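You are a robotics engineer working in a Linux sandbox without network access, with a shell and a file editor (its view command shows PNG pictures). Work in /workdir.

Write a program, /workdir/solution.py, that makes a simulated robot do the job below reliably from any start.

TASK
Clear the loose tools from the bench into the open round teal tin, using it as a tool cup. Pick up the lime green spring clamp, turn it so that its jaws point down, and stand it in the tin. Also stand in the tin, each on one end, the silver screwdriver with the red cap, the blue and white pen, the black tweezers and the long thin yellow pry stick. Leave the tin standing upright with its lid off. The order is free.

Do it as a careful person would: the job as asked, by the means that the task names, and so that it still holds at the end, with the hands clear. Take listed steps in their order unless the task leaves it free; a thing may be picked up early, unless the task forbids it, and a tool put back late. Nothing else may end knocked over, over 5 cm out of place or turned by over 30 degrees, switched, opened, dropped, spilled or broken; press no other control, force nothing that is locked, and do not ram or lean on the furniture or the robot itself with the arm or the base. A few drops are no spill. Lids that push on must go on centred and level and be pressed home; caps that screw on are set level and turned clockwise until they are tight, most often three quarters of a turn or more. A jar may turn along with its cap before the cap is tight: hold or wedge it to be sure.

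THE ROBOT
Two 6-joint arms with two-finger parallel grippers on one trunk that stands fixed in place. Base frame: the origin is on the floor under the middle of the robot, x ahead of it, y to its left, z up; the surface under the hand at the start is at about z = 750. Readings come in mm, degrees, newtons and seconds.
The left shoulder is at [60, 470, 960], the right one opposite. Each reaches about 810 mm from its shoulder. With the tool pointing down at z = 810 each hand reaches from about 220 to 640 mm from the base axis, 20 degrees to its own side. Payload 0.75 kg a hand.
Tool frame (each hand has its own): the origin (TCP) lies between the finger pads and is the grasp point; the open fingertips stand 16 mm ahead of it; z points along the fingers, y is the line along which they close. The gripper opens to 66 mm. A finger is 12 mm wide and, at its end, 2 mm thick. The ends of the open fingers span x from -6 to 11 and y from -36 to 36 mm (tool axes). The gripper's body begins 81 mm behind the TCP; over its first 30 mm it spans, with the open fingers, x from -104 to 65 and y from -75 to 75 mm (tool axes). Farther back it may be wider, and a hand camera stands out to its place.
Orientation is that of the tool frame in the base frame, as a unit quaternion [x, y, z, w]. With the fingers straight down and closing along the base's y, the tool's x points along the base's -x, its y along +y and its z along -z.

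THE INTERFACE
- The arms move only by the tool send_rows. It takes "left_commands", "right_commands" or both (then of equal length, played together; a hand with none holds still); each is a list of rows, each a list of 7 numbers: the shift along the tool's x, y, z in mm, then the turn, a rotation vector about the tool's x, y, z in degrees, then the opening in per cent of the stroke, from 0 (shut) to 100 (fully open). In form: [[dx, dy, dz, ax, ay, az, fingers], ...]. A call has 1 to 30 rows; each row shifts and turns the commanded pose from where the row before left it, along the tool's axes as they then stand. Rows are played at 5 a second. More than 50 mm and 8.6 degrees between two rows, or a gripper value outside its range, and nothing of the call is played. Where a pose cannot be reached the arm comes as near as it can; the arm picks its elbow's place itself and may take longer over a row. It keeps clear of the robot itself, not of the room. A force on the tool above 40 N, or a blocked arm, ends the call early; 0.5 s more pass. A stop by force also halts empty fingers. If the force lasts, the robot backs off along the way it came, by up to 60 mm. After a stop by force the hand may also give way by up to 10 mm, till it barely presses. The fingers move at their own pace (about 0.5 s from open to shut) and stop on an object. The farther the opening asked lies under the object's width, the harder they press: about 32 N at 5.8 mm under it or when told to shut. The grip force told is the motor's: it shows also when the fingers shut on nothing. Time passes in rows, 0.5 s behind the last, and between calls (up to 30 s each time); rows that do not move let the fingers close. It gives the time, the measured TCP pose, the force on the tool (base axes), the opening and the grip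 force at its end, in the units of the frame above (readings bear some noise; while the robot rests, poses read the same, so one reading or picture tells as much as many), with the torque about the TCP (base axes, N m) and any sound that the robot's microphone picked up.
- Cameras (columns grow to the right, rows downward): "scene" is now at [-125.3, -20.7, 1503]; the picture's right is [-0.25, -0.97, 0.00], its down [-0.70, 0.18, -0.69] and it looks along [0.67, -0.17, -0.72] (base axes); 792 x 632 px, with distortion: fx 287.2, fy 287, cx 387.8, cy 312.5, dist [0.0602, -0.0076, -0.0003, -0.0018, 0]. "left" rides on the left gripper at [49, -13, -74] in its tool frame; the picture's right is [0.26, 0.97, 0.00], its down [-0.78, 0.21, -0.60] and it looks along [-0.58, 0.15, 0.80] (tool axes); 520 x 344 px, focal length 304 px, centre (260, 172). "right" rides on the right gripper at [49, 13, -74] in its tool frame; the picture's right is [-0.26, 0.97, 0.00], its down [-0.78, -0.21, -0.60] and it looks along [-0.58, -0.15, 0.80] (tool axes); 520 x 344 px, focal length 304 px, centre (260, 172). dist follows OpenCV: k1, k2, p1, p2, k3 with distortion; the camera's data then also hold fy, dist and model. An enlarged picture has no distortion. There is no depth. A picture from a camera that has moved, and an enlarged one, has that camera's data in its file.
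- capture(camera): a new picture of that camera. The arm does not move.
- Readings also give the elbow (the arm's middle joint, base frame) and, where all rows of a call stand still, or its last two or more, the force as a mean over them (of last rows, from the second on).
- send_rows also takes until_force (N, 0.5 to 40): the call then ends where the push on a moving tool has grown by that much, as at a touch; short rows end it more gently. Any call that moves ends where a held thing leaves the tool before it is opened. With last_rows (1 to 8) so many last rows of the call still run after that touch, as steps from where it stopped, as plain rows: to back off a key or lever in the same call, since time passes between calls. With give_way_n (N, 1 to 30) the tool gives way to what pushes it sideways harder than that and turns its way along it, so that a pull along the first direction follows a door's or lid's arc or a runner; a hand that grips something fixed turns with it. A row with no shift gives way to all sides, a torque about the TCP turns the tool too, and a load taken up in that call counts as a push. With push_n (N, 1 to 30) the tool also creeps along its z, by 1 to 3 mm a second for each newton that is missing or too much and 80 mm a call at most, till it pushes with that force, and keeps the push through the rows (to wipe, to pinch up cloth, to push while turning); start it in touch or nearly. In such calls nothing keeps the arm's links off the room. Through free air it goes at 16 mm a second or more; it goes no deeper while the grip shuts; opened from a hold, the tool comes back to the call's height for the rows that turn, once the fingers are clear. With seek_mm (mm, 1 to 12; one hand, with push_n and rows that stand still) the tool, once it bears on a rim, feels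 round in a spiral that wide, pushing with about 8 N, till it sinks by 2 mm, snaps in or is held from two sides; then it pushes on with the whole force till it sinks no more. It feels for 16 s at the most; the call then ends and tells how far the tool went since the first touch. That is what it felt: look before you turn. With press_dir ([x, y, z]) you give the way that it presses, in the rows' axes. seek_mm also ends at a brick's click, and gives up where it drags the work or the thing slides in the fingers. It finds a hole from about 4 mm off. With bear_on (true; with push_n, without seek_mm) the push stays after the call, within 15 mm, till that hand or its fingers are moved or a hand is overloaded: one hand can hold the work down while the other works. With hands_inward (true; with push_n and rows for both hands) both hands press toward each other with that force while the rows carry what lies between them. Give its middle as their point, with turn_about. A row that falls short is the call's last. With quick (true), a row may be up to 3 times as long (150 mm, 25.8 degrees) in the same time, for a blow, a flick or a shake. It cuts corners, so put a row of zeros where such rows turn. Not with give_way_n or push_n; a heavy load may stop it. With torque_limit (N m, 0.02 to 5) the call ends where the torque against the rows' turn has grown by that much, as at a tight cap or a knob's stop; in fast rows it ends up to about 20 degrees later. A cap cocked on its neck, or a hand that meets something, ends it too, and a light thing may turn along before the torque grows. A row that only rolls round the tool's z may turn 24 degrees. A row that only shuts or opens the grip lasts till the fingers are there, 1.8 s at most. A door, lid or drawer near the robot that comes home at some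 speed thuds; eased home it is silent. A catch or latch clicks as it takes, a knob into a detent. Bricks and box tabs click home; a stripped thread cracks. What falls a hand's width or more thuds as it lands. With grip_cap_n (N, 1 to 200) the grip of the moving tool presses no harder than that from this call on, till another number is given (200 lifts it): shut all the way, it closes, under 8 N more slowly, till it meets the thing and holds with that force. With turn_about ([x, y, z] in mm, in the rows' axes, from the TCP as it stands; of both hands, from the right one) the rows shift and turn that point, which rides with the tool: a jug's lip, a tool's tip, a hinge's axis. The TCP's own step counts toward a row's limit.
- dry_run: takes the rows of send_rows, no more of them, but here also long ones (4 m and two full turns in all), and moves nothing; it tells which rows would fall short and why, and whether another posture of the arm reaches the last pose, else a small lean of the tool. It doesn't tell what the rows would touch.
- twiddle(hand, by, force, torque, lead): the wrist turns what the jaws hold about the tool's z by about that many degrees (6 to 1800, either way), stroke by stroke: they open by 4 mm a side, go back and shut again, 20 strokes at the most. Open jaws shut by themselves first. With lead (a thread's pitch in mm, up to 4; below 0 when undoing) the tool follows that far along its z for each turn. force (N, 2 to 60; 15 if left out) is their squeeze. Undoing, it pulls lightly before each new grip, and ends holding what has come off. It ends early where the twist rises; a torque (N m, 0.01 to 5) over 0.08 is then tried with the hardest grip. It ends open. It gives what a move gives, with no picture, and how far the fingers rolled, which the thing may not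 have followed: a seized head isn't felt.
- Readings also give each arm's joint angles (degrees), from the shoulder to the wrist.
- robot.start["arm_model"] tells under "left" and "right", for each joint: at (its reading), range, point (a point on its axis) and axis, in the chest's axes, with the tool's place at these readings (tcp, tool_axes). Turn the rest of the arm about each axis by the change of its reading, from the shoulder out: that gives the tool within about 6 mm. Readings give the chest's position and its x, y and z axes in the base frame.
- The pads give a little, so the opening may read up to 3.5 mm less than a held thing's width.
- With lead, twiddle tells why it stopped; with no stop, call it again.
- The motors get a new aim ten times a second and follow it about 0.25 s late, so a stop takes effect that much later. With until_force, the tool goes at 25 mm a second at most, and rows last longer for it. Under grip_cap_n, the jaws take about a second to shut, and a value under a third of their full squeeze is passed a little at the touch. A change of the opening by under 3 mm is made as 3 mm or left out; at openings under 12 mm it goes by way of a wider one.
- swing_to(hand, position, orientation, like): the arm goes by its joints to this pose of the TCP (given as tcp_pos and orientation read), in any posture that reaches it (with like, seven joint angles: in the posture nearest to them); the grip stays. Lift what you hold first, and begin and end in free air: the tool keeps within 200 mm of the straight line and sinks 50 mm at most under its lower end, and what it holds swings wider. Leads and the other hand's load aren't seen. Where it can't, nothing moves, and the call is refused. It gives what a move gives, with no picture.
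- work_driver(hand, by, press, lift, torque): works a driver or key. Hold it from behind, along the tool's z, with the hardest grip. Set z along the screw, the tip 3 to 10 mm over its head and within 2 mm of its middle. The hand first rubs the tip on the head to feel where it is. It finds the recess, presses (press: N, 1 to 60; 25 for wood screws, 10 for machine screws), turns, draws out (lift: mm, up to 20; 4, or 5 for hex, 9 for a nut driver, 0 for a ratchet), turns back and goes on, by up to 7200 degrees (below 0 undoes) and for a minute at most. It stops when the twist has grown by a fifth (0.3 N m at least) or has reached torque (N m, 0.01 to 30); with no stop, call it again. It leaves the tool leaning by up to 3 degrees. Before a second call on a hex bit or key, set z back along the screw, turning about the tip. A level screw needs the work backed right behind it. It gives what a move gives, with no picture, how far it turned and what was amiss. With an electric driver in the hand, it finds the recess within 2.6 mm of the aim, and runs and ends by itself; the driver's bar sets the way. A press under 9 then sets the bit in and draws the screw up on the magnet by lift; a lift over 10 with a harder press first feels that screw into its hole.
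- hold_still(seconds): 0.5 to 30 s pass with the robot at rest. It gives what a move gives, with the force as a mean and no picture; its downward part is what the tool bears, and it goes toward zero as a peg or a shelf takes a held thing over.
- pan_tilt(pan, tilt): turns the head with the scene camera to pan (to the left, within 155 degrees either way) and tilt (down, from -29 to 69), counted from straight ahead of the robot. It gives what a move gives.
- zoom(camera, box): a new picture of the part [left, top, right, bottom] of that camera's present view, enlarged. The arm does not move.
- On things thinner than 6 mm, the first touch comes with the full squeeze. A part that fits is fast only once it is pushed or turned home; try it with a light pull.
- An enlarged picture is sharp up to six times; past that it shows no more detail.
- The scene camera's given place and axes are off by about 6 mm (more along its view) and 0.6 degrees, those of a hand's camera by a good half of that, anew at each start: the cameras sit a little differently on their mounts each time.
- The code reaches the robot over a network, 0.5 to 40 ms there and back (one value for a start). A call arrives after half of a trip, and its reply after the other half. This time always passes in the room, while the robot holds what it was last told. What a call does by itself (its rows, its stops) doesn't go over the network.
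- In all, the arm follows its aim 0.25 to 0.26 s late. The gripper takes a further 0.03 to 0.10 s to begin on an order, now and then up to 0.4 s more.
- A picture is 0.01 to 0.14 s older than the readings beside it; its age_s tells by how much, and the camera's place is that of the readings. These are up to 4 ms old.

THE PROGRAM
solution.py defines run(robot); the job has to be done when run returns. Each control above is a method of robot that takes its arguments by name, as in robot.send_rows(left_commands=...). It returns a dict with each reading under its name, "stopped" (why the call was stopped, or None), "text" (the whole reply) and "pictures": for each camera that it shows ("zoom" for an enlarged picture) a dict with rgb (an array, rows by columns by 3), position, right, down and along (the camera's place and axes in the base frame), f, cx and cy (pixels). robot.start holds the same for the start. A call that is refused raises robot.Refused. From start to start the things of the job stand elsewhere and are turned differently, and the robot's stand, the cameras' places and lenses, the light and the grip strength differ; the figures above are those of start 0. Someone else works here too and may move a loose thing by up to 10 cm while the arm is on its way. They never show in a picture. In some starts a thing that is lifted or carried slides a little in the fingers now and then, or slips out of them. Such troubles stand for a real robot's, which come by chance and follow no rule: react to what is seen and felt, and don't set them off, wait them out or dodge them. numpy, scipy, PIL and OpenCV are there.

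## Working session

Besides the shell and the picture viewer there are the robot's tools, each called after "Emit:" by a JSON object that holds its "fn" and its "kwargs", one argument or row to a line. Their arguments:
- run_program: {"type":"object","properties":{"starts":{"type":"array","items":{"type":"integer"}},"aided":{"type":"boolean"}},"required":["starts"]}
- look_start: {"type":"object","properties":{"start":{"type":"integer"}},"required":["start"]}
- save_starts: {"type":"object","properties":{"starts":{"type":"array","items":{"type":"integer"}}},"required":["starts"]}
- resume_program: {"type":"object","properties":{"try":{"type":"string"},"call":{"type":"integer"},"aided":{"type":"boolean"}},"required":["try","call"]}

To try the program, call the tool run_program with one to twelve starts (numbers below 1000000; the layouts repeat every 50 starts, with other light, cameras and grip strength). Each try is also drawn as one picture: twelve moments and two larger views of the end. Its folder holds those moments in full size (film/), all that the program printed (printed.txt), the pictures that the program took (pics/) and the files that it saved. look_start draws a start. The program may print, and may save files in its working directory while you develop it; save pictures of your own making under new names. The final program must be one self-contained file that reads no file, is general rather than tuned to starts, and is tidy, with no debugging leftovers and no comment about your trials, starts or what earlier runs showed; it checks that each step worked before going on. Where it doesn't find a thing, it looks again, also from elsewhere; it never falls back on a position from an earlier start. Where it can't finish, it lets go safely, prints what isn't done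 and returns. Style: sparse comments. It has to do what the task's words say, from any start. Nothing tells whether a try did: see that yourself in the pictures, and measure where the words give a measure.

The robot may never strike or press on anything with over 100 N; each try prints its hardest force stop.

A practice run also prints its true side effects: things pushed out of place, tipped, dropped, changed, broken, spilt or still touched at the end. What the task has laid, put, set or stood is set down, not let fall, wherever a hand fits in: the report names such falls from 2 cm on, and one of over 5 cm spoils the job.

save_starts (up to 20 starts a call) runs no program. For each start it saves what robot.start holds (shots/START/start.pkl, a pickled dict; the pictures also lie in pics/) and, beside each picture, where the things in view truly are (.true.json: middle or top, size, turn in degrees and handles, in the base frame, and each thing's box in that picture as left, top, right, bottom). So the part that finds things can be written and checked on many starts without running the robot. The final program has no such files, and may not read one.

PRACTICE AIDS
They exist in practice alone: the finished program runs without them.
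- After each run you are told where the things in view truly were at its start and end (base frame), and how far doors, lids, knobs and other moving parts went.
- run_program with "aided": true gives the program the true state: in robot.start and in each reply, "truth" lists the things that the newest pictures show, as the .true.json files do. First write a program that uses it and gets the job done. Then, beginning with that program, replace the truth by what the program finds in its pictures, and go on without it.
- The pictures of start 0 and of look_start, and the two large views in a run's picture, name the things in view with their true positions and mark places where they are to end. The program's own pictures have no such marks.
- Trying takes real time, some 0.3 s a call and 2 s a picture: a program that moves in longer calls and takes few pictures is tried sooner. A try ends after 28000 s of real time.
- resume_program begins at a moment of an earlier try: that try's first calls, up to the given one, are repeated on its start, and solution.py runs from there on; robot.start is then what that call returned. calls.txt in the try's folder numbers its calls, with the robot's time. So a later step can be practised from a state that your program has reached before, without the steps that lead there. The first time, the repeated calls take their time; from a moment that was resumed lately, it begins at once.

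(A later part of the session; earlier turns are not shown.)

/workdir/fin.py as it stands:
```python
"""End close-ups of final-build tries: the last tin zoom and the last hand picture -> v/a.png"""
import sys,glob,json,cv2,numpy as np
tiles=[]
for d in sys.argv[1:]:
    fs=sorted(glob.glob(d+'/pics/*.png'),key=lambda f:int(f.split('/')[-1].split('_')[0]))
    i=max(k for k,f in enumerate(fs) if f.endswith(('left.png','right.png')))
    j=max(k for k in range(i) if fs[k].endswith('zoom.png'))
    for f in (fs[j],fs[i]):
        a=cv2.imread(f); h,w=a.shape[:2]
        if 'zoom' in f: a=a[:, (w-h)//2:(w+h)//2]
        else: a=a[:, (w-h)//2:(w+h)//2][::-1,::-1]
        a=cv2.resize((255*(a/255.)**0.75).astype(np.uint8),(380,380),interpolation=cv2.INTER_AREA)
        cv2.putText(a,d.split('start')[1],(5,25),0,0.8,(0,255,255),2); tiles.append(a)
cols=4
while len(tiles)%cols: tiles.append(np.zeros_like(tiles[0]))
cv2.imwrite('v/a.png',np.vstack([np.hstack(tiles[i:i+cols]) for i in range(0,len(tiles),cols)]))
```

View /workdir/v/a.png

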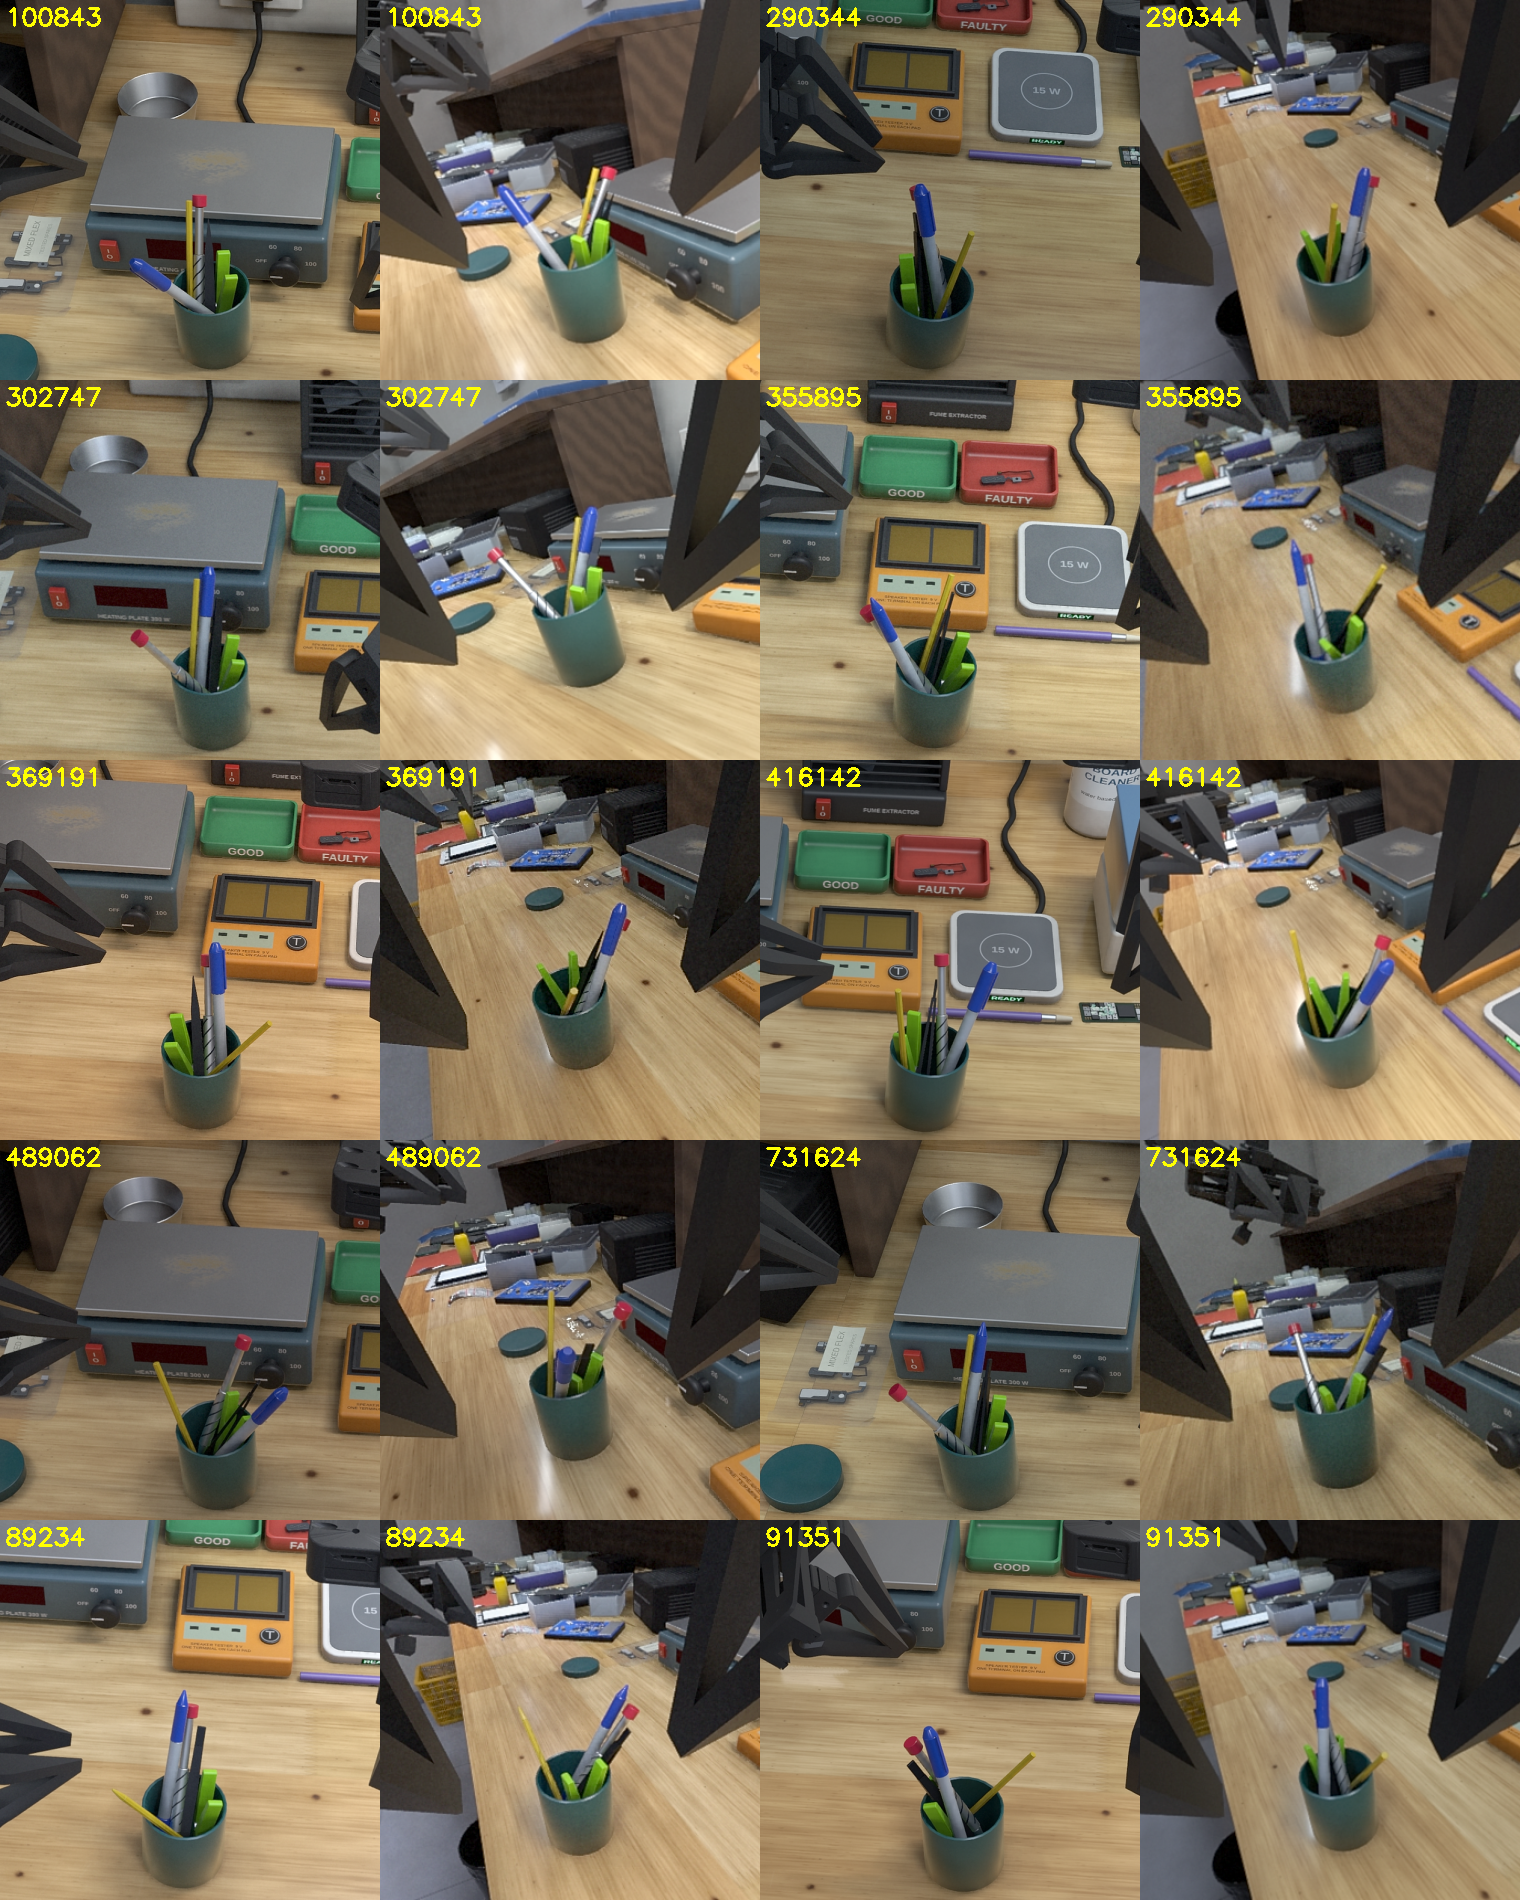

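Emit:
{"fn": "run_program", "kwargs": {
  "starts": [752819,90280,9025,929487,249778,777068,678866,4600,281804,648555],
  "aided": false
}}

```text
start 752819: the program ran to its end; ended at 465 s after 404 calls; force stops 0; side effects: none; picture: runs/050_start752819/film.png
truly, at the start (base frame, mm): lime spring clamp middle [564.0, -190.0, 755.0], turned 18.0 degrees; teal tin top [457.0, 22.0, 754.0], turned -84.0 degrees; red capped screwdriver middle [378.0, -18.0, 755.0], turned -77.0 degrees; blue pen middle [373.0, -190.0, 755.0], turned -107.0 degrees; black tweezers middle [496.0, 223.0, 754.0], turned 85.0 degrees; yellow pry stick middle [364.0, 209.0, 752.0], turned -77.0 degrees; clamp arm middle [570.0, -205.0, 755.0], turned to -0.0 degrees (shut 0.0, open 28.0); teal tin middle [457.0, 22.0, 781.0], turned -84.0 degrees; glue brush middle [620.0, -162.0, 754.0], turned -90.0 degrees; black tweezers leg middle [500.0, 222.0, 754.0], turned to -0.0 degrees (shut 0.0, open 4.0); logic board middle [635.0, -260.0, 751.0], turned -86.0 degrees; test button middle [645.0, -75.0, 773.0], slid to -0.0 (shut 0.0, open 2.0); logic board middle [635.0, -335.0, 751.0], turned -95.0 degrees; teal tin lid middle [550.0, 280.0, 755.0], turned -90.0 degrees; cleaner lid middle [733.0, -335.0, 867.0], turned to -0.0 degrees (shut 0.0, open 105.0); charging pad middle [695.0, -168.0, 755.0], turned -90.0 degrees
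truly, at the end (base frame, mm): lime spring clamp middle [448.0, 33.0, 792.0], turned 101.0 degrees; teal tin top [456.0, 22.0, 754.0], turned -84.0 degrees; red capped screwdriver middle [449.0, 8.0, 803.0], turned -75.0 degrees; blue pen middle [476.0, 35.0, 820.0], turned 80.0 degrees; black tweezers middle [455.0, 27.0, 802.0], turned -84.0 degrees; yellow pry stick middle [437.0, 32.0, 808.0], turned 100.0 degrees; small glue cap middle [425.0, 579.0, 751.0], turned -90.0 degrees; squeezed glue tube middle [498.0, 544.0, 757.0], turned -90.0 degrees; pink pick middle [592.0, 570.0, 761.0], turned -28.0 degrees; right white box middle [592.0, 581.0, 778.0], turned -93.0 degrees; large foam tray middle [521.0, 698.0, 761.0], turned -95.0 degrees; white tablet frame middle [511.0, 703.0, 753.0], turned -96.0 degrees; removed phone display middle [624.0, 619.0, 807.0], turned -128.0 degrees; purple pick case middle [612.0, 558.0, 758.0], turned -93.0 degrees; teal tin lid middle [550.0, 280.0, 755.0], turned -90.0 degrees; blue test board middle [623.0, 444.0, 757.0], turned -45.0 degrees
truly, parts that move: clamp arm turns from 0 (shut) to 28 (open) degrees: -0 at the start, -0 to 28 on the way, -0 at the end; black tweezers leg turns from 0 (shut) to 4 (open) degrees: -0 at the start, -0 to 3.9 on the way, -0 at the end; test button slides from 0 (shut) to 2 (open) mm: -0 at the start, -0 to -0 on the way, -0 at the end; cleaner lid turns from 0 (shut) to 105 (open) degrees: -0 at the start, -0 to -0 on the way, -0 at the end; cleaner start button slides from 0 (shut) to 2 (open) mm: -0 at the start, -0 to -0 on the way, -0 at the end; heat dial turns from 0 (shut) to 180 (open) degrees: 0 at the start, 0 to 0 on the way, 0 at the end; heating plate switch turns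 from -9 (shut) to 9 (open) degrees: -9 at the start, -9 to -9 on the way, -9 at the end; red capped screwdriver swivel turns from 0 (shut) to 360 (open) degrees: -0 at the start, -0.2 to 62.2 on the way, 62.2 at the end

start 90280: the program ran to its end; ended at 445 s after 363 calls; force stops 0; side effects: none; picture: runs/050_start90280/film.png
truly, at the start (base frame, mm): lime spring clamp middle [559.0, -9.0, 755.0], turned -7.0 degrees; teal tin top [487.0, 85.0, 754.0], turned 47.0 degrees; red capped screwdriver middle [397.0, 129.0, 755.0], turned -88.0 degrees; blue pen middle [378.0, -37.0, 755.0], turned 65.0 degrees; black tweezers middle [510.0, 279.0, 754.0], turned 161.0 degrees; yellow pry stick middle [396.0, 335.0, 752.0], turned -116.0 degrees; black tweezers leg middle [512.0, 283.0, 754.0], turned to -0.0 degrees (shut 0.0, open 4.0); teal tin lid middle [550.0, 380.0, 755.0], turned -90.0 degrees; teal tin middle [487.0, 85.0, 781.0], turned 47.0 degrees; heating plate switch middle [663.0, 310.0, 782.0], turned to -9.0 degrees (shut -9.0, open 9.0); heat dial middle [653.0, 164.0, 779.0], turned to 0.0 degrees (shut 0.0, open 180.0); shielded earpiece speaker middle [647.0, 380.0, 754.0], turned -88.0 degrees; clear mixed flex bag middle [673.0, 382.0, 754.0]; slim earpiece speaker middle [675.0, 381.0, 753.0], turned -91.0 degrees; curing button middle [670.0, -440.0, 813.0], slid to -0.0 (shut 0.0, open 2.0); yellow microfibre cloth middle [698.0, -562.0, 751.0], its own corners [[616.0, -483.0, 751.0], [619.0, -640.0, 751.0], [776.0, -640.0, 751.0], [773.0, -482.0, 751.0]], 100% lying open
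truly, at the end (base frame, mm): lime spring clamp middle [478.0, 93.0, 791.0], turned 87.0 degrees; teal tin top [485.0, 82.0, 754.0], turned 46.0 degrees; red capped screwdriver middle [485.0, 89.0, 805.0], turned 111.0 degrees; blue pen middle [488.0, 61.0, 812.0], turned 141.0 degrees; black tweezers middle [473.0, 89.0, 801.0], turned 130.0 degrees; yellow pry stick middle [493.0, 70.0, 809.0], turned -117.0 degrees; squeezed glue tube middle [498.0, 644.0, 757.0], turned -90.0 degrees; teal tin lid middle [550.0, 380.0, 755.0], turned -90.0 degrees; blue test board middle [623.0, 544.0, 757.0], turned -45.0 degrees; pink pick middle [592.0, 670.0, 761.0], turned -28.0 degrees; curing button middle [670.0, -440.0, 813.0], slid to -0.0 (shut 0.0, open 2.0); right white box middle [592.0, 681.0, 778.0], turned -93.0 degrees; red capped screwdriver swivel middle [473.0, 121.0, 860.0], turned to -11.8 degrees (shut 0.0, open 360.0); shielded earpiece speaker middle [647.0, 380.0, 754.0], turned -88.0 degrees; removed phone display middle [624.0, 719.0, 807.0], turned -128.0 degrees
truly, parts that move: black tweezers leg turns from 0 (shut) to 4 (open) degrees: -0 at the start, -0 to 3.9 on the way, -0 at the end; heating plate switch turns from -9 (shut) to 9 (open) degrees: -9 at the start, -9 to -9 on the way, -9 at the end; heat dial turns from 0 (shut) to 180 (open) degrees: 0 at the start, 0 to 0 on the way, 0 at the end; curing button slides from 0 (shut) to 2 (open) mm: -0 at the start, -0 to -0 on the way, -0 at the end; clamp arm turns from 0 (shut) to 28 (open) degrees: -0 at the start, -0 to 28 on the way, -0 at the end; test button slides from 0 (shut) to 2 (open) mm: -0 at the start, -0 to -0 on the way, -0 at the end; red capped screwdriver swivel turns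 from 0 (shut) to 360 (open) degrees: -0 at the start, -11.8 to 5.1 on the way, -11.8 at the end; cleaner start button slides from 0 (shut) to 2 (open) mm: -0 at the start, -0 to -0 on the way, -0 at the end

start 9025: the program ran to its end; ended at 523 s after 429 calls; force stops 1, the hardest at 40 N; side effects: none; picture: runs/050_start9025/film.png
truly, at the start (base frame, mm): lime spring clamp middle [505.0, -75.0, 755.0], turned -92.0 degrees; teal tin top [474.0, 18.0, 754.0], turned -14.0 degrees; red capped screwdriver middle [390.0, 119.0, 754.0], turned -142.0 degrees; blue pen middle [437.0, -126.0, 755.0], turned -77.0 degrees; black tweezers middle [553.0, 112.0, 754.0], turned -176.0 degrees; yellow pry stick middle [481.0, 220.0, 752.0], turned -69.0 degrees; teal tin middle [474.0, 18.0, 781.0], turned -14.0 degrees; teal tin lid middle [550.0, 330.0, 755.0], turned -90.0 degrees; black tweezers leg middle [553.0, 116.0, 754.0], turned to -0.0 degrees (shut 0.0, open 4.0); clamp arm middle [489.0, -75.0, 755.0], turned to -0.0 degrees (shut 0.0, open 28.0); heating plate switch middle [663.0, 260.0, 782.0], turned to -9.0 degrees (shut -9.0, open 9.0); heat dial middle [653.0, 114.0, 779.0], turned to 0.0 degrees (shut 0.0, open 180.0); shielded earpiece speaker middle [647.0, 330.0, 754.0], turned -88.0 degrees; clear mixed flex bag middle [673.0, 332.0, 754.0]; slim earpiece speaker middle [675.0, 331.0, 753.0], turned -91.0 degrees; glue brush middle [620.0, -112.0, 754.0], turned -90.0 degrees
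truly, at the end (base frame, mm): lime spring clamp middle [465.0, 27.0, 791.0], turned 137.0 degrees; teal tin top [473.0, 19.0, 754.0], turned -14.0 degrees; red capped screwdriver middle [488.0, 28.0, 805.0], turned 81.0 degrees; blue pen middle [477.0, -4.0, 815.0], turned -34.0 degrees; black tweezers middle [480.0, 7.0, 801.0], turned -38.0 degrees; yellow pry stick middle [464.0, 3.0, 805.0], turned 88.0 degrees; squeezed glue tube middle [498.0, 594.0, 757.0], turned -90.0 degrees; teal tin lid middle [550.0, 330.0, 755.0], turned -90.0 degrees; pink pick middle [592.0, 620.0, 761.0], turned -28.0 degrees; right white box middle [592.0, 631.0, 778.0], turned -93.0 degrees; blue test board middle [623.0, 494.0, 757.0], turned -45.0 degrees; white film scrap middle [522.0, 740.0, 763.0], turned -60.0 degrees; large foam tray middle [521.0, 748.0, 761.0], turned -95.0 degrees; removed phone display middle [624.0, 669.0, 807.0], turned -128.0 degrees; curing button middle [670.0, -490.0, 813.0], slid to -0.0 (shut 0.0, open 2.0); white tablet frame middle [511.0, 753.0, 753.0], turned -96.0 degrees
truly, parts that move: black tweezers leg turns from 0 (shut) to 4 (open) degrees: -0 at the start, -0 to 3.9 on the way, -0 at the end; clamp arm turns from 0 (shut) to 28 (open) degrees: -0 at the start, -0 to 28 on the way, -0 at the end; heating plate switch turns from -9 (shut) to 9 (open) degrees: -9 at the start, -9 to -9 on the way, -9 at the end; heat dial turns from 0 (shut) to 180 (open) degrees: 0 at the start, 0 to 0 on the way, 0 at the end; curing button slides from 0 (shut) to 2 (open) mm: -0 at the start, -0 to -0 on the way, -0 at the end; test button slides from 0 (shut) to 2 (open) mm: -0 at the start, -0 to -0 on the way, -0 at the end; red capped screwdriver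 swivel turns from 0 (shut) to 360 (open) degrees: 0 at the start, -34 to 107.1 on the way, 107.1 at the end
tweezers: it is out of reach that way
tweezers: it is out of reach that way

start 929487: the program ran to its end; ended at 546 s after 454 calls; force stops 0; side effects: none; picture: runs/050_start929487/film.png
truly, at the start (base frame, mm): lime spring clamp middle [472.0, -37.0, 755.0], turned -122.0 degrees; teal tin top [547.0, 179.0, 754.0], turned -170.0 degrees; red capped screwdriver middle [409.0, -31.0, 755.0], turned 93.0 degrees; blue pen middle [559.0, -90.0, 755.0], turned 88.0 degrees; black tweezers middle [467.0, 95.0, 754.0], turned -108.0 degrees; yellow pry stick middle [407.0, 306.0, 752.0], turned 89.0 degrees; teal tin middle [547.0, 179.0, 781.0], turned -170.0 degrees; teal tin lid middle [550.0, 330.0, 755.0], turned -90.0 degrees; clamp arm middle [459.0, -28.0, 755.0], turned to -0.0 degrees (shut 0.0, open 28.0); red capped screwdriver swivel middle [406.0, 34.0, 755.0], turned to -0.0 degrees (shut 0.0, open 360.0); black tweezers leg middle [463.0, 97.0, 754.0], turned to -0.0 degrees (shut 0.0, open 4.0); heating plate switch middle [663.0, 260.0, 782.0], turned to -9.0 degrees (shut -9.0, open 9.0); shielded earpiece speaker middle [647.0, 330.0, 754.0], turned -88.0 degrees; heat dial middle [653.0, 114.0, 779.0], turned to 0.0 degrees (shut 0.0, open 180.0); clear mixed flex bag middle [673.0, 332.0, 754.0]; slim earpiece speaker middle [675.0, 331.0, 753.0], turned -91.0 degrees
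truly, at the end (base frame, mm): lime spring clamp middle [560.0, 173.0, 792.0], turned -63.0 degrees; teal tin top [547.0, 179.0, 754.0], turned -169.0 degrees; red capped screwdriver middle [556.0, 190.0, 803.0], turned 15.0 degrees; blue pen middle [556.0, 199.0, 814.0], turned -166.0 degrees; black tweezers middle [557.0, 182.0, 798.0], turned 13.0 degrees; yellow pry stick middle [531.0, 188.0, 804.0], turned 109.0 degrees; squeezed glue tube middle [498.0, 594.0, 757.0], turned -90.0 degrees; teal tin lid middle [550.0, 330.0, 755.0], turned -90.0 degrees; pink pick middle [592.0, 620.0, 761.0], turned -28.0 degrees; right white box middle [592.0, 631.0, 778.0], turned -93.0 degrees; blue test board middle [623.0, 494.0, 757.0], turned -45.0 degrees; white film scrap middle [522.0, 740.0, 763.0], turned -60.0 degrees; curing button middle [670.0, -490.0, 813.0], slid to -0.0 (shut 0.0, open 2.0); large foam tray middle [521.0, 748.0, 761.0], turned -95.0 degrees; removed phone display middle [624.0, 669.0, 807.0], turned -128.0 degrees; white tablet frame middle [511.0, 753.0, 753.0], turned -96.0 degrees
truly, parts that move: clamp arm turns from 0 (shut) to 28 (open) degrees: -0 at the start, -0 to 28 on the way, -0 at the end; red capped screwdriver swivel turns from 0 (shut) to 360 (open) degrees: -0 at the start, -4.5 to -0 on the way, -4.1 at the end; black tweezers leg turns from 0 (shut) to 4 (open) degrees: -0 at the start, -0 to 3.9 on the way, -0 at the end; heating plate switch turns from -9 (shut) to 9 (open) degrees: -9 at the start, -9 to -9 on the way, -9 at the end; heat dial turns from 0 (shut) to 180 (open) degrees: 0 at the start, 0 to 0 on the way, 0 at the end; test button slides from 0 (shut) to 2 (open) mm: -0 at the start, -0 to -0 on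 the way, -0 at the end; curing button slides from 0 (shut) to 2 (open) mm: -0 at the start, -0 to -0 on the way, -0 at the end; cleaner start button slides from 0 (shut) to 2 (open) mm: -0 at the start, -0 to -0 on the way, -0 at the end

start 249778: the program ran to its end; ended at 523 s after 449 calls; force stops 0; side effects: none; picture: runs/050_start249778/film.png
truly, at the start (base frame, mm): lime spring clamp middle [362.0, -125.0, 755.0], turned 87.0 degrees; teal tin top [511.0, 49.0, 754.0], turned -74.0 degrees; red capped screwdriver middle [387.0, 8.0, 755.0], turned -40.0 degrees; blue pen middle [546.0, -116.0, 755.0], turned -80.0 degrees; black tweezers middle [571.0, 168.0, 754.0], turned 12.0 degrees; yellow pry stick middle [416.0, 221.0, 752.0], turned -131.0 degrees; clamp arm middle [378.0, -125.0, 755.0], turned to -0.0 degrees (shut 0.0, open 28.0); red capped screwdriver swivel middle [437.0, -34.0, 755.0], turned to -0.0 degrees (shut 0.0, open 360.0); teal tin lid middle [550.0, 280.0, 755.0], turned -90.0 degrees; teal tin middle [511.0, 49.0, 781.0], turned -74.0 degrees; black tweezers leg middle [571.0, 164.0, 754.0], turned to -0.0 degrees (shut 0.0, open 4.0); glue brush middle [620.0, -162.0, 754.0], turned -90.0 degrees; test button middle [645.0, -75.0, 773.0], slid to -0.0 (shut 0.0, open 2.0); heating plate switch middle [663.0, 210.0, 782.0], turned to -9.0 degrees (shut -9.0, open 9.0); shielded earpiece speaker middle [647.0, 280.0, 754.0], turned -88.0 degrees; logic board middle [635.0, -260.0, 751.0], turned -86.0 degrees
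truly, at the end (base frame, mm): lime spring clamp middle [522.0, 41.0, 792.0], turned -73.0 degrees; teal tin top [511.0, 49.0, 754.0], turned -74.0 degrees; red capped screwdriver middle [527.0, 58.0, 806.0], turned -26.0 degrees; blue pen middle [519.0, 44.0, 813.0], turned 161.0 degrees; yellow pry stick middle [509.0, 41.0, 811.0], turned -17.0 degrees; small glue cap middle [425.0, 579.0, 751.0], turned -90.0 degrees; squeezed glue tube middle [498.0, 544.0, 757.0], turned -90.0 degrees; pink pick middle [592.0, 570.0, 761.0], turned -28.0 degrees; right white box middle [592.0, 582.0, 778.0], turned -93.0 degrees; large foam tray middle [521.0, 699.0, 761.0], turned -95.0 degrees; white tablet frame middle [511.0, 703.0, 753.0], turned -96.0 degrees; removed phone display middle [624.0, 619.0, 807.0], turned -128.0 degrees; purple pick case middle [612.0, 558.0, 758.0], turned -93.0 degrees; teal tin lid middle [550.0, 280.0, 755.0], turned -90.0 degrees; blue test board middle [623.0, 444.0, 757.0], turned -44.0 degrees; curing button middle [670.0, -540.0, 813.0], slid to -0.0 (shut 0.0, open 2.0)
truly, parts that move: clamp arm turns from 0 (shut) to 28 (open) degrees: -0 at the start, -0 to 28 on the way, -0 at the end; red capped screwdriver swivel turns from 0 (shut) to 360 (open) degrees: -0 at the start, -19.5 to 5.1 on the way, -19.4 at the end; black tweezers leg turns from 0 (shut) to 4 (open) degrees: -0 at the start, -0 to 3.9 on the way, -0 at the end; test button slides from 0 (shut) to 2 (open) mm: -0 at the start, -0 to -0 on the way, -0 at the end; heating plate switch turns from -9 (shut) to 9 (open) degrees: -9 at the start, -9 to -9 on the way, -9 at the end; curing button slides from 0 (shut) to 2 (open) mm: -0 at the start, -0 to -0 on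 the way, -0 at the end; heat dial turns from 0 (shut) to 180 (open) degrees: 0 at the start, 0 to 0 on the way, 0 at the end

start 777068: the program ran to its end; ended at 520 s after 432 calls; force stops 2, the hardest at 40 N; side effects: none; picture: runs/050_start777068/film.png
truly, at the start (base frame, mm): lime spring clamp middle [381.0, -71.0, 755.0], turned -54.0 degrees; teal tin top [484.0, 115.0, 754.0], turned 27.0 degrees; red capped screwdriver middle [366.0, 53.0, 755.0], turned -4.0 degrees; blue pen middle [367.0, -146.0, 755.0], turned -9.0 degrees; black tweezers middle [426.0, 222.0, 754.0], turned -155.0 degrees; yellow pry stick middle [406.0, 405.0, 752.0], turned 82.0 degrees; clamp arm middle [368.0, -81.0, 755.0], turned to -0.0 degrees (shut 0.0, open 28.0); teal tin lid middle [500.0, 380.0, 755.0], turned -90.0 degrees; heating plate switch middle [613.0, 310.0, 782.0], turned to -9.0 degrees (shut -9.0, open 9.0); shielded earpiece speaker middle [597.0, 380.0, 754.0], turned -88.0 degrees; black tweezers leg middle [424.0, 226.0, 754.0], turned to -0.0 degrees (shut 0.0, open 4.0); clear mixed flex bag middle [623.0, 382.0, 754.0]; slim earpiece speaker middle [625.0, 381.0, 753.0], turned -91.0 degrees; charging port middle [646.0, 382.0, 754.0], turned 91.0 degrees; blue test board middle [573.0, 544.0, 757.0], turned -45.0 degrees; teal tin middle [484.0, 115.0, 781.0], turned 27.0 degrees
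truly, at the end (base frame, mm): lime spring clamp middle [500.0, 110.0, 792.0], turned -75.0 degrees; teal tin top [488.0, 118.0, 754.0], turned 30.0 degrees; red capped screwdriver middle [476.0, 128.0, 804.0], turned 93.0 degrees; blue pen middle [507.0, 125.0, 812.0], turned -9.0 degrees; black tweezers middle [498.0, 116.0, 798.0], turned 178.0 degrees; yellow pry stick middle [505.0, 133.0, 809.0], turned -14.0 degrees; squeezed glue tube middle [448.0, 644.0, 757.0], turned -90.0 degrees; teal tin lid middle [500.0, 380.0, 755.0], turned -90.0 degrees; blue test board middle [573.0, 544.0, 757.0], turned -45.0 degrees; curing button middle [620.0, -440.0, 813.0], slid to -0.0 (shut 0.0, open 2.0); right white box middle [542.0, 681.0, 778.0], turned -93.0 degrees; red capped screwdriver swivel middle [474.0, 165.0, 856.0], turned to -90.9 degrees (shut 0.0, open 360.0); shielded earpiece speaker middle [597.0, 380.0, 754.0], turned -88.0 degrees; removed phone display middle [574.0, 719.0, 807.0], turned -128.0 degrees; glue pot lid middle [588.0, -303.0, 766.0], turned -90.0 degrees; slim earpiece speaker middle [625.0, 381.0, 753.0], turned -91.0 degrees
truly, parts that move: clamp arm turns from 0 (shut) to 28 (open) degrees: -0 at the start, -0 to 28 on the way, -0 at the end; heating plate switch turns from -9 (shut) to 9 (open) degrees: -9 at the start, -9 to -9 on the way, -9 at the end; black tweezers leg turns from 0 (shut) to 4 (open) degrees: -0 at the start, -0 to 3.9 on the way, -0 at the end; test button slides from 0 (shut) to 2 (open) mm: -0 at the start, -0 to -0 on the way, -0 at the end; curing button slides from 0 (shut) to 2 (open) mm: -0 at the start, -0 to -0 on the way, -0 at the end; red capped screwdriver swivel turns from 0 (shut) to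 360 (open) degrees: -0 at the start, -90.9 to 1.1 on the way, -90.9 at the end; heat dial turns from 0 (shut) to 180 (open) degrees: 0 at the start, 0 to 0 on the way, 0 at the end; cleaner start button slides from 0 (shut) to 2 (open) mm: -0 at the start, -0 to -0 on the way, -0 at the end

start 678866: the program ran to its end; ended at 490 s after 424 calls; force stops 0; side effects: none; picture: runs/050_start678866/film.png
truly, at the start (base frame, mm): lime spring clamp middle [507.0, 5.0, 755.0], turned -84.0 degrees; teal tin top [588.0, 29.0, 754.0], turned -12.0 degrees; red capped screwdriver middle [455.0, 145.0, 754.0], turned 177.0 degrees; blue pen middle [472.0, -224.0, 755.0], turned 54.0 degrees; black tweezers middle [619.0, 202.0, 754.0], turned -4.0 degrees; yellow pry stick middle [493.0, 330.0, 752.0], turned 47.0 degrees; red capped screwdriver swivel middle [391.0, 149.0, 754.0], turned to 0.0 degrees (shut 0.0, open 360.0); teal tin lid middle [600.0, 330.0, 755.0], turned -90.0 degrees; black tweezers leg middle [619.0, 198.0, 754.0], turned to -0.0 degrees (shut 0.0, open 4.0); shielded earpiece speaker middle [697.0, 330.0, 754.0], turned -88.0 degrees; heating plate switch middle [713.0, 260.0, 782.0], turned to -9.0 degrees (shut -9.0, open 9.0); clear mixed flex bag middle [723.0, 332.0, 754.0]; slim earpiece speaker middle [725.0, 331.0, 753.0], turned -91.0 degrees; blue test board middle [673.0, 494.0, 757.0], turned -44.0 degrees; teal tin middle [588.0, 29.0, 781.0], turned -12.0 degrees; clamp arm middle [491.0, 3.0, 755.0], turned to -0.0 degrees (shut 0.0, open 28.0)
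truly, at the end (base frame, mm): lime spring clamp middle [598.0, 22.0, 792.0], turned -64.0 degrees; teal tin top [588.0, 30.0, 754.0], turned -13.0 degrees; red capped screwdriver middle [594.0, 27.0, 805.0], turned -8.0 degrees; blue pen middle [606.0, 42.0, 816.0], turned -11.0 degrees; black tweezers middle [601.0, 32.0, 803.0], turned 163.0 degrees; yellow pry stick middle [587.0, 25.0, 813.0], turned 180.0 degrees; small glue cap middle [475.0, 629.0, 751.0], turned -90.0 degrees; squeezed glue tube middle [548.0, 594.0, 757.0], turned -90.0 degrees; teal tin lid middle [600.0, 330.0, 755.0], turned -90.0 degrees; pink pick middle [642.0, 620.0, 761.0], turned -28.0 degrees; right white box middle [642.0, 632.0, 778.0], turned -93.0 degrees; large foam tray middle [571.0, 749.0, 761.0], turned -95.0 degrees; white tablet frame middle [561.0, 753.0, 753.0], turned -96.0 degrees; blue test board middle [673.0, 494.0, 757.0], turned -44.0 degrees
truly, parts that move: red capped screwdriver swivel turns from 0 (shut) to 360 (open) degrees: 0 at the start, 0 to 75.1 on the way, 75.1 at the end; black tweezers leg turns from 0 (shut) to 4 (open) degrees: -0 at the start, -0 to 3.9 on the way, -0 at the end; heating plate switch turns from -9 (shut) to 9 (open) degrees: -9 at the start, -9 to -9 on the way, -9 at the end; clamp arm turns from 0 (shut) to 28 (open) degrees: -0 at the start, -0 to 28 on the way, -0 at the end; test button slides from 0 (shut) to 2 (open) mm: -0 at the start, -0 to -0 on the way, -0 at the end; heat dial turns from 0 (shut) to 180 (open) degrees: 0 at the start, 0 to 0 on the way, 0 at the end; cleaner lid turns from 0 (shut) to 105 (open) degrees: -0 at the start, -0 to -0 on the way, -0 at the end

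start 4600: the program ran to its end; ended at 503 s after 421 calls; force stops 0; side effects: none; picture: runs/050_start4600/film.png
truly, at the start (base frame, mm): lime spring clamp middle [387.0, -146.0, 755.0], turned -147.0 degrees; teal tin top [517.0, -12.0, 754.0], turned -152.0 degrees; red capped screwdriver middle [421.0, 94.0, 755.0], turned -155.0 degrees; blue pen middle [472.0, -287.0, 755.0], turned -130.0 degrees; black tweezers middle [604.0, 138.0, 754.0], turned 91.0 degrees; yellow pry stick middle [416.0, 229.0, 752.0], turned -47.0 degrees; clamp arm middle [378.0, -133.0, 755.0], turned to -0.0 degrees (shut 0.0, open 28.0); teal tin lid middle [550.0, 280.0, 755.0], turned -90.0 degrees; teal tin middle [517.0, -12.0, 781.0], turned -152.0 degrees; black tweezers leg middle [608.0, 138.0, 754.0], turned to -0.0 degrees (shut 0.0, open 4.0); heating plate switch middle [663.0, 210.0, 782.0], turned to -9.0 degrees (shut -9.0, open 9.0); heat dial middle [653.0, 64.0, 779.0], turned to 0.0 degrees (shut 0.0, open 180.0); shielded earpiece speaker middle [647.0, 280.0, 754.0], turned -88.0 degrees; glue brush middle [620.0, -162.0, 754.0], turned -90.0 degrees; clear mixed flex bag middle [673.0, 282.0, 754.0]; slim earpiece speaker middle [675.0, 281.0, 753.0], turned -91.0 degrees
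truly, at the end (base frame, mm): lime spring clamp middle [507.0, -2.0, 792.0], turned 92.0 degrees; teal tin top [517.0, -12.0, 754.0], turned -152.0 degrees; red capped screwdriver middle [523.0, -25.0, 802.0], turned -27.0 degrees; blue pen middle [537.0, -12.0, 811.0], turned -140.0 degrees; black tweezers middle [530.0, -8.0, 799.0], turned 40.0 degrees; yellow pry stick middle [508.0, -29.0, 804.0], turned -79.0 degrees; small glue cap middle [425.0, 579.0, 751.0], turned -90.0 degrees; squeezed glue tube middle [498.0, 544.0, 757.0], turned -90.0 degrees; pink pick middle [592.0, 570.0, 761.0], turned -28.0 degrees; right white box middle [592.0, 581.0, 778.0], turned -93.0 degrees; large foam tray middle [521.0, 698.0, 761.0], turned -95.0 degrees; white tablet frame middle [511.0, 703.0, 753.0], turned -96.0 degrees; removed phone display middle [624.0, 619.0, 807.0], turned -128.0 degrees; purple pick case middle [612.0, 558.0, 758.0], turned -93.0 degrees; teal tin lid middle [550.0, 280.0, 755.0], turned -90.0 degrees; blue test board middle [623.0, 444.0, 757.0], turned -45.0 degrees
truly, parts that move: clamp arm turns from 0 (shut) to 28 (open) degrees: -0 at the start, -0 to 28 on the way, -0 at the end; black tweezers leg turns from 0 (shut) to 4 (open) degrees: -0 at the start, -0 to 3.9 on the way, -0 at the end; heating plate switch turns from -9 (shut) to 9 (open) degrees: -9 at the start, -9 to -9 on the way, -9 at the end; heat dial turns from 0 (shut) to 180 (open) degrees: 0 at the start, 0 to 0 on the way, 0 at the end; test button slides from 0 (shut) to 2 (open) mm: -0 at the start, -0 to -0 on the way, -0 at the end; curing button slides from 0 (shut) to 2 (open) mm: -0 at the start, -0 to -0 on the way, -0 at the end; red capped screwdriver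 swivel turns from 0 (shut) to 360 (open) degrees: -0 at the start, -0.6 to 6 on the way, 6 at the end; cleaner start button slides from 0 (shut) to 2 (open) mm: -0 at the start, -0 to -0 on the way, -0 at the end

start 281804: the program ran to its end; ended at 530 s after 442 calls; force stops 0; side effects: none; picture: runs/050_start281804/film.png
truly, at the start (base frame, mm): lime spring clamp middle [523.0, -205.0, 755.0], turned -126.0 degrees; teal tin top [555.0, 61.0, 754.0], turned -148.0 degrees; red capped screwdriver middle [405.0, 115.0, 755.0], turned -9.0 degrees; blue pen middle [425.0, -247.0, 755.0], turned 43.0 degrees; black tweezers middle [591.0, 216.0, 754.0], turned 159.0 degrees; yellow pry stick middle [391.0, 343.0, 752.0], turned 45.0 degrees; clamp arm middle [510.0, -196.0, 755.0], turned to -0.0 degrees (shut 0.0, open 28.0); red capped screwdriver swivel middle [469.0, 105.0, 755.0], turned to -0.0 degrees (shut 0.0, open 360.0); teal tin middle [555.0, 61.0, 781.0], turned -148.0 degrees; glue brush middle [620.0, -112.0, 754.0], turned -90.0 degrees; test button middle [645.0, -25.0, 773.0], slid to -0.0 (shut 0.0, open 2.0); logic board middle [635.0, -210.0, 751.0], turned -86.0 degrees; logic board middle [635.0, -285.0, 751.0], turned -95.0 degrees; charging pad middle [695.0, -118.0, 755.0], turned -90.0 degrees; speaker tester middle [675.0, 5.0, 763.0], turned -90.0 degrees; black tweezers leg middle [593.0, 220.0, 754.0], turned to -0.0 degrees (shut 0.0, open 4.0)
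truly, at the end (base frame, mm): lime spring clamp middle [570.0, 51.0, 793.0], turned -100.0 degrees; teal tin top [555.0, 60.0, 754.0], turned -147.0 degrees; red capped screwdriver middle [565.0, 68.0, 802.0], turned 9.0 degrees; blue pen middle [570.0, 77.0, 815.0], turned 1.0 degrees; black tweezers middle [566.0, 59.0, 798.0], turned 6.0 degrees; yellow pry stick middle [539.0, 72.0, 805.0], turned 100.0 degrees; squeezed glue tube middle [498.0, 594.0, 757.0], turned -90.0 degrees; teal tin lid middle [550.0, 330.0, 755.0], turned -90.0 degrees; pink pick middle [592.0, 620.0, 761.0], turned -28.0 degrees; right white box middle [592.0, 631.0, 778.0], turned -93.0 degrees; blue test board middle [623.0, 494.0, 757.0], turned -45.0 degrees; white film scrap middle [522.0, 740.0, 763.0], turned -60.0 degrees; curing button middle [670.0, -490.0, 813.0], slid to -0.0 (shut 0.0, open 2.0); large foam tray middle [521.0, 748.0, 761.0], turned -95.0 degrees; removed phone display middle [624.0, 669.0, 807.0], turned -128.0 degrees; white tablet frame middle [511.0, 753.0, 753.0], turned -96.0 degrees
truly, parts that move: clamp arm turns from 0 (shut) to 28 (open) degrees: -0 at the start, -0 to 28 on the way, -0 at the end; red capped screwdriver swivel turns from 0 (shut) to 360 (open) degrees: -0 at the start, -30.8 to -0 on the way, -22.7 at the end; test button slides from 0 (shut) to 2 (open) mm: -0 at the start, -0 to -0 on the way, -0 at the end; black tweezers leg turns from 0 (shut) to 4 (open) degrees: -0 at the start, -0 to 3.9 on the way, -0 at the end; curing button slides from 0 (shut) to 2 (open) mm: -0 at the start, -0 to -0 on the way, -0 at the end; cleaner start button slides from 0 (shut) to 2 (open) mm: -0 at the start, -0 to -0 on the way, -0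 at the end; heat dial turns from 0 (shut) to 180 (open) degrees: 0 at the start, 0 to 0 on the way, 0 at the end; heating plate switch turns from -9 (shut) to 9 (open) degrees: -9 at the start, -9 to -9 on the way, -9 at the end

start 648555: the program ran to its end; ended at 571 s after 460 calls; force stops 0; side effects: none; picture: runs/050_start648555/film.png
truly, at the start (base frame, mm): lime spring clamp middle [509.0, -42.0, 755.0], turned 69.0 degrees; teal tin top [514.0, 92.0, 754.0], turned -104.0 degrees; red capped screwdriver middle [378.0, 159.0, 755.0], turned -64.0 degrees; blue pen middle [437.0, -247.0, 755.0], turned -125.0 degrees; black tweezers middle [581.0, 251.0, 754.0], turned 11.0 degrees; yellow pry stick middle [489.0, 293.0, 752.0], turned 99.0 degrees; red capped screwdriver swivel middle [406.0, 101.0, 755.0], turned to -0.0 degrees (shut 0.0, open 360.0); clamp arm middle [524.0, -47.0, 755.0], turned to -0.0 degrees (shut 0.0, open 28.0); teal tin middle [514.0, 92.0, 781.0], turned -104.0 degrees; teal tin lid middle [550.0, 330.0, 755.0], turned -90.0 degrees; black tweezers leg middle [581.0, 247.0, 754.0], turned to -0.0 degrees (shut 0.0, open 4.0); glue brush middle [620.0, -112.0, 754.0], turned -90.0 degrees; test button middle [645.0, -25.0, 773.0], slid to -0.0 (shut 0.0, open 2.0); heating plate switch middle [663.0, 260.0, 782.0], turned to -9.0 degrees (shut -9.0, open 9.0); heat dial middle [653.0, 114.0, 779.0], turned to 0.0 degrees (shut 0.0, open 180.0); shielded earpiece speaker middle [647.0, 330.0, 754.0], turned -88.0 degrees
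truly, at the end (base frame, mm): lime spring clamp middle [522.0, 79.0, 792.0], turned -100.0 degrees; teal tin top [514.0, 91.0, 754.0], turned -103.0 degrees; red capped screwdriver middle [530.0, 93.0, 804.0], turned -39.0 degrees; blue pen middle [524.0, 85.0, 814.0], turned 146.0 degrees; black tweezers middle [525.0, 85.0, 799.0], turned 148.0 degrees; yellow pry stick middle [500.0, 104.0, 805.0], turned 95.0 degrees; squeezed glue tube middle [498.0, 594.0, 757.0], turned -90.0 degrees; teal tin lid middle [550.0, 330.0, 755.0], turned -90.0 degrees; right white box middle [592.0, 631.0, 778.0], turned -93.0 degrees; blue test board middle [623.0, 494.0, 757.0], turned -45.0 degrees; white film scrap middle [522.0, 740.0, 763.0], turned -60.0 degrees; curing button middle [670.0, -490.0, 813.0], slid to -0.0 (shut 0.0, open 2.0); large foam tray middle [521.0, 748.0, 761.0], turned -95.0 degrees; removed phone display middle [624.0, 669.0, 807.0], turned -128.0 degrees; white tablet frame middle [511.0, 753.0, 753.0], turned -96.0 degrees; glue pot lid middle [638.0, -353.0, 766.0], turned -90.0 degrees
truly, parts that move: red capped screwdriver swivel turns from 0 (shut) to 360 (open) degrees: -0 at the start, -0 to 21.3 on the way, 20.4 at the end; clamp arm turns from 0 (shut) to 28 (open) degrees: -0 at the start, -0 to 28 on the way, -0 at the end; black tweezers leg turns from 0 (shut) to 4 (open) degrees: -0 at the start, -0 to 3.9 on the way, -0 at the end; test button slides from 0 (shut) to 2 (open) mm: -0 at the start, -0 to -0 on the way, -0 at the end; heating plate switch turns from -9 (shut) to 9 (open) degrees: -9 at the start, -9 to -9 on the way, -9 at the end; heat dial turns from 0 (shut) to 180 (open) degrees: 0 at the start, 0 to 0 on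 the way, 0 at the end; curing button slides from 0 (shut) to 2 (open) mm: -0 at the start, -0 to -0 on the way, -0 at the end; cleaner start button slides from 0 (shut) to 2 (open) mm: -0 at the start, -0 to -0 on the way, -0 at the end
```

```bash
cd /workdir && python fin.py runs/050_* && for r in runs/050_start9025 runs/050_start777068; do echo $r; grep -vE "^[0-9]+ [0-9.]+ s (send_rows|capture|zoom|pan_tilt)$" $r/calls.txt | head; done; cmp solution.py final_049.py && cmp solution.py runs/050_start9025/solution.py && echo same
```

```text
runs/050_start9025
runs/050_start777068
same
```

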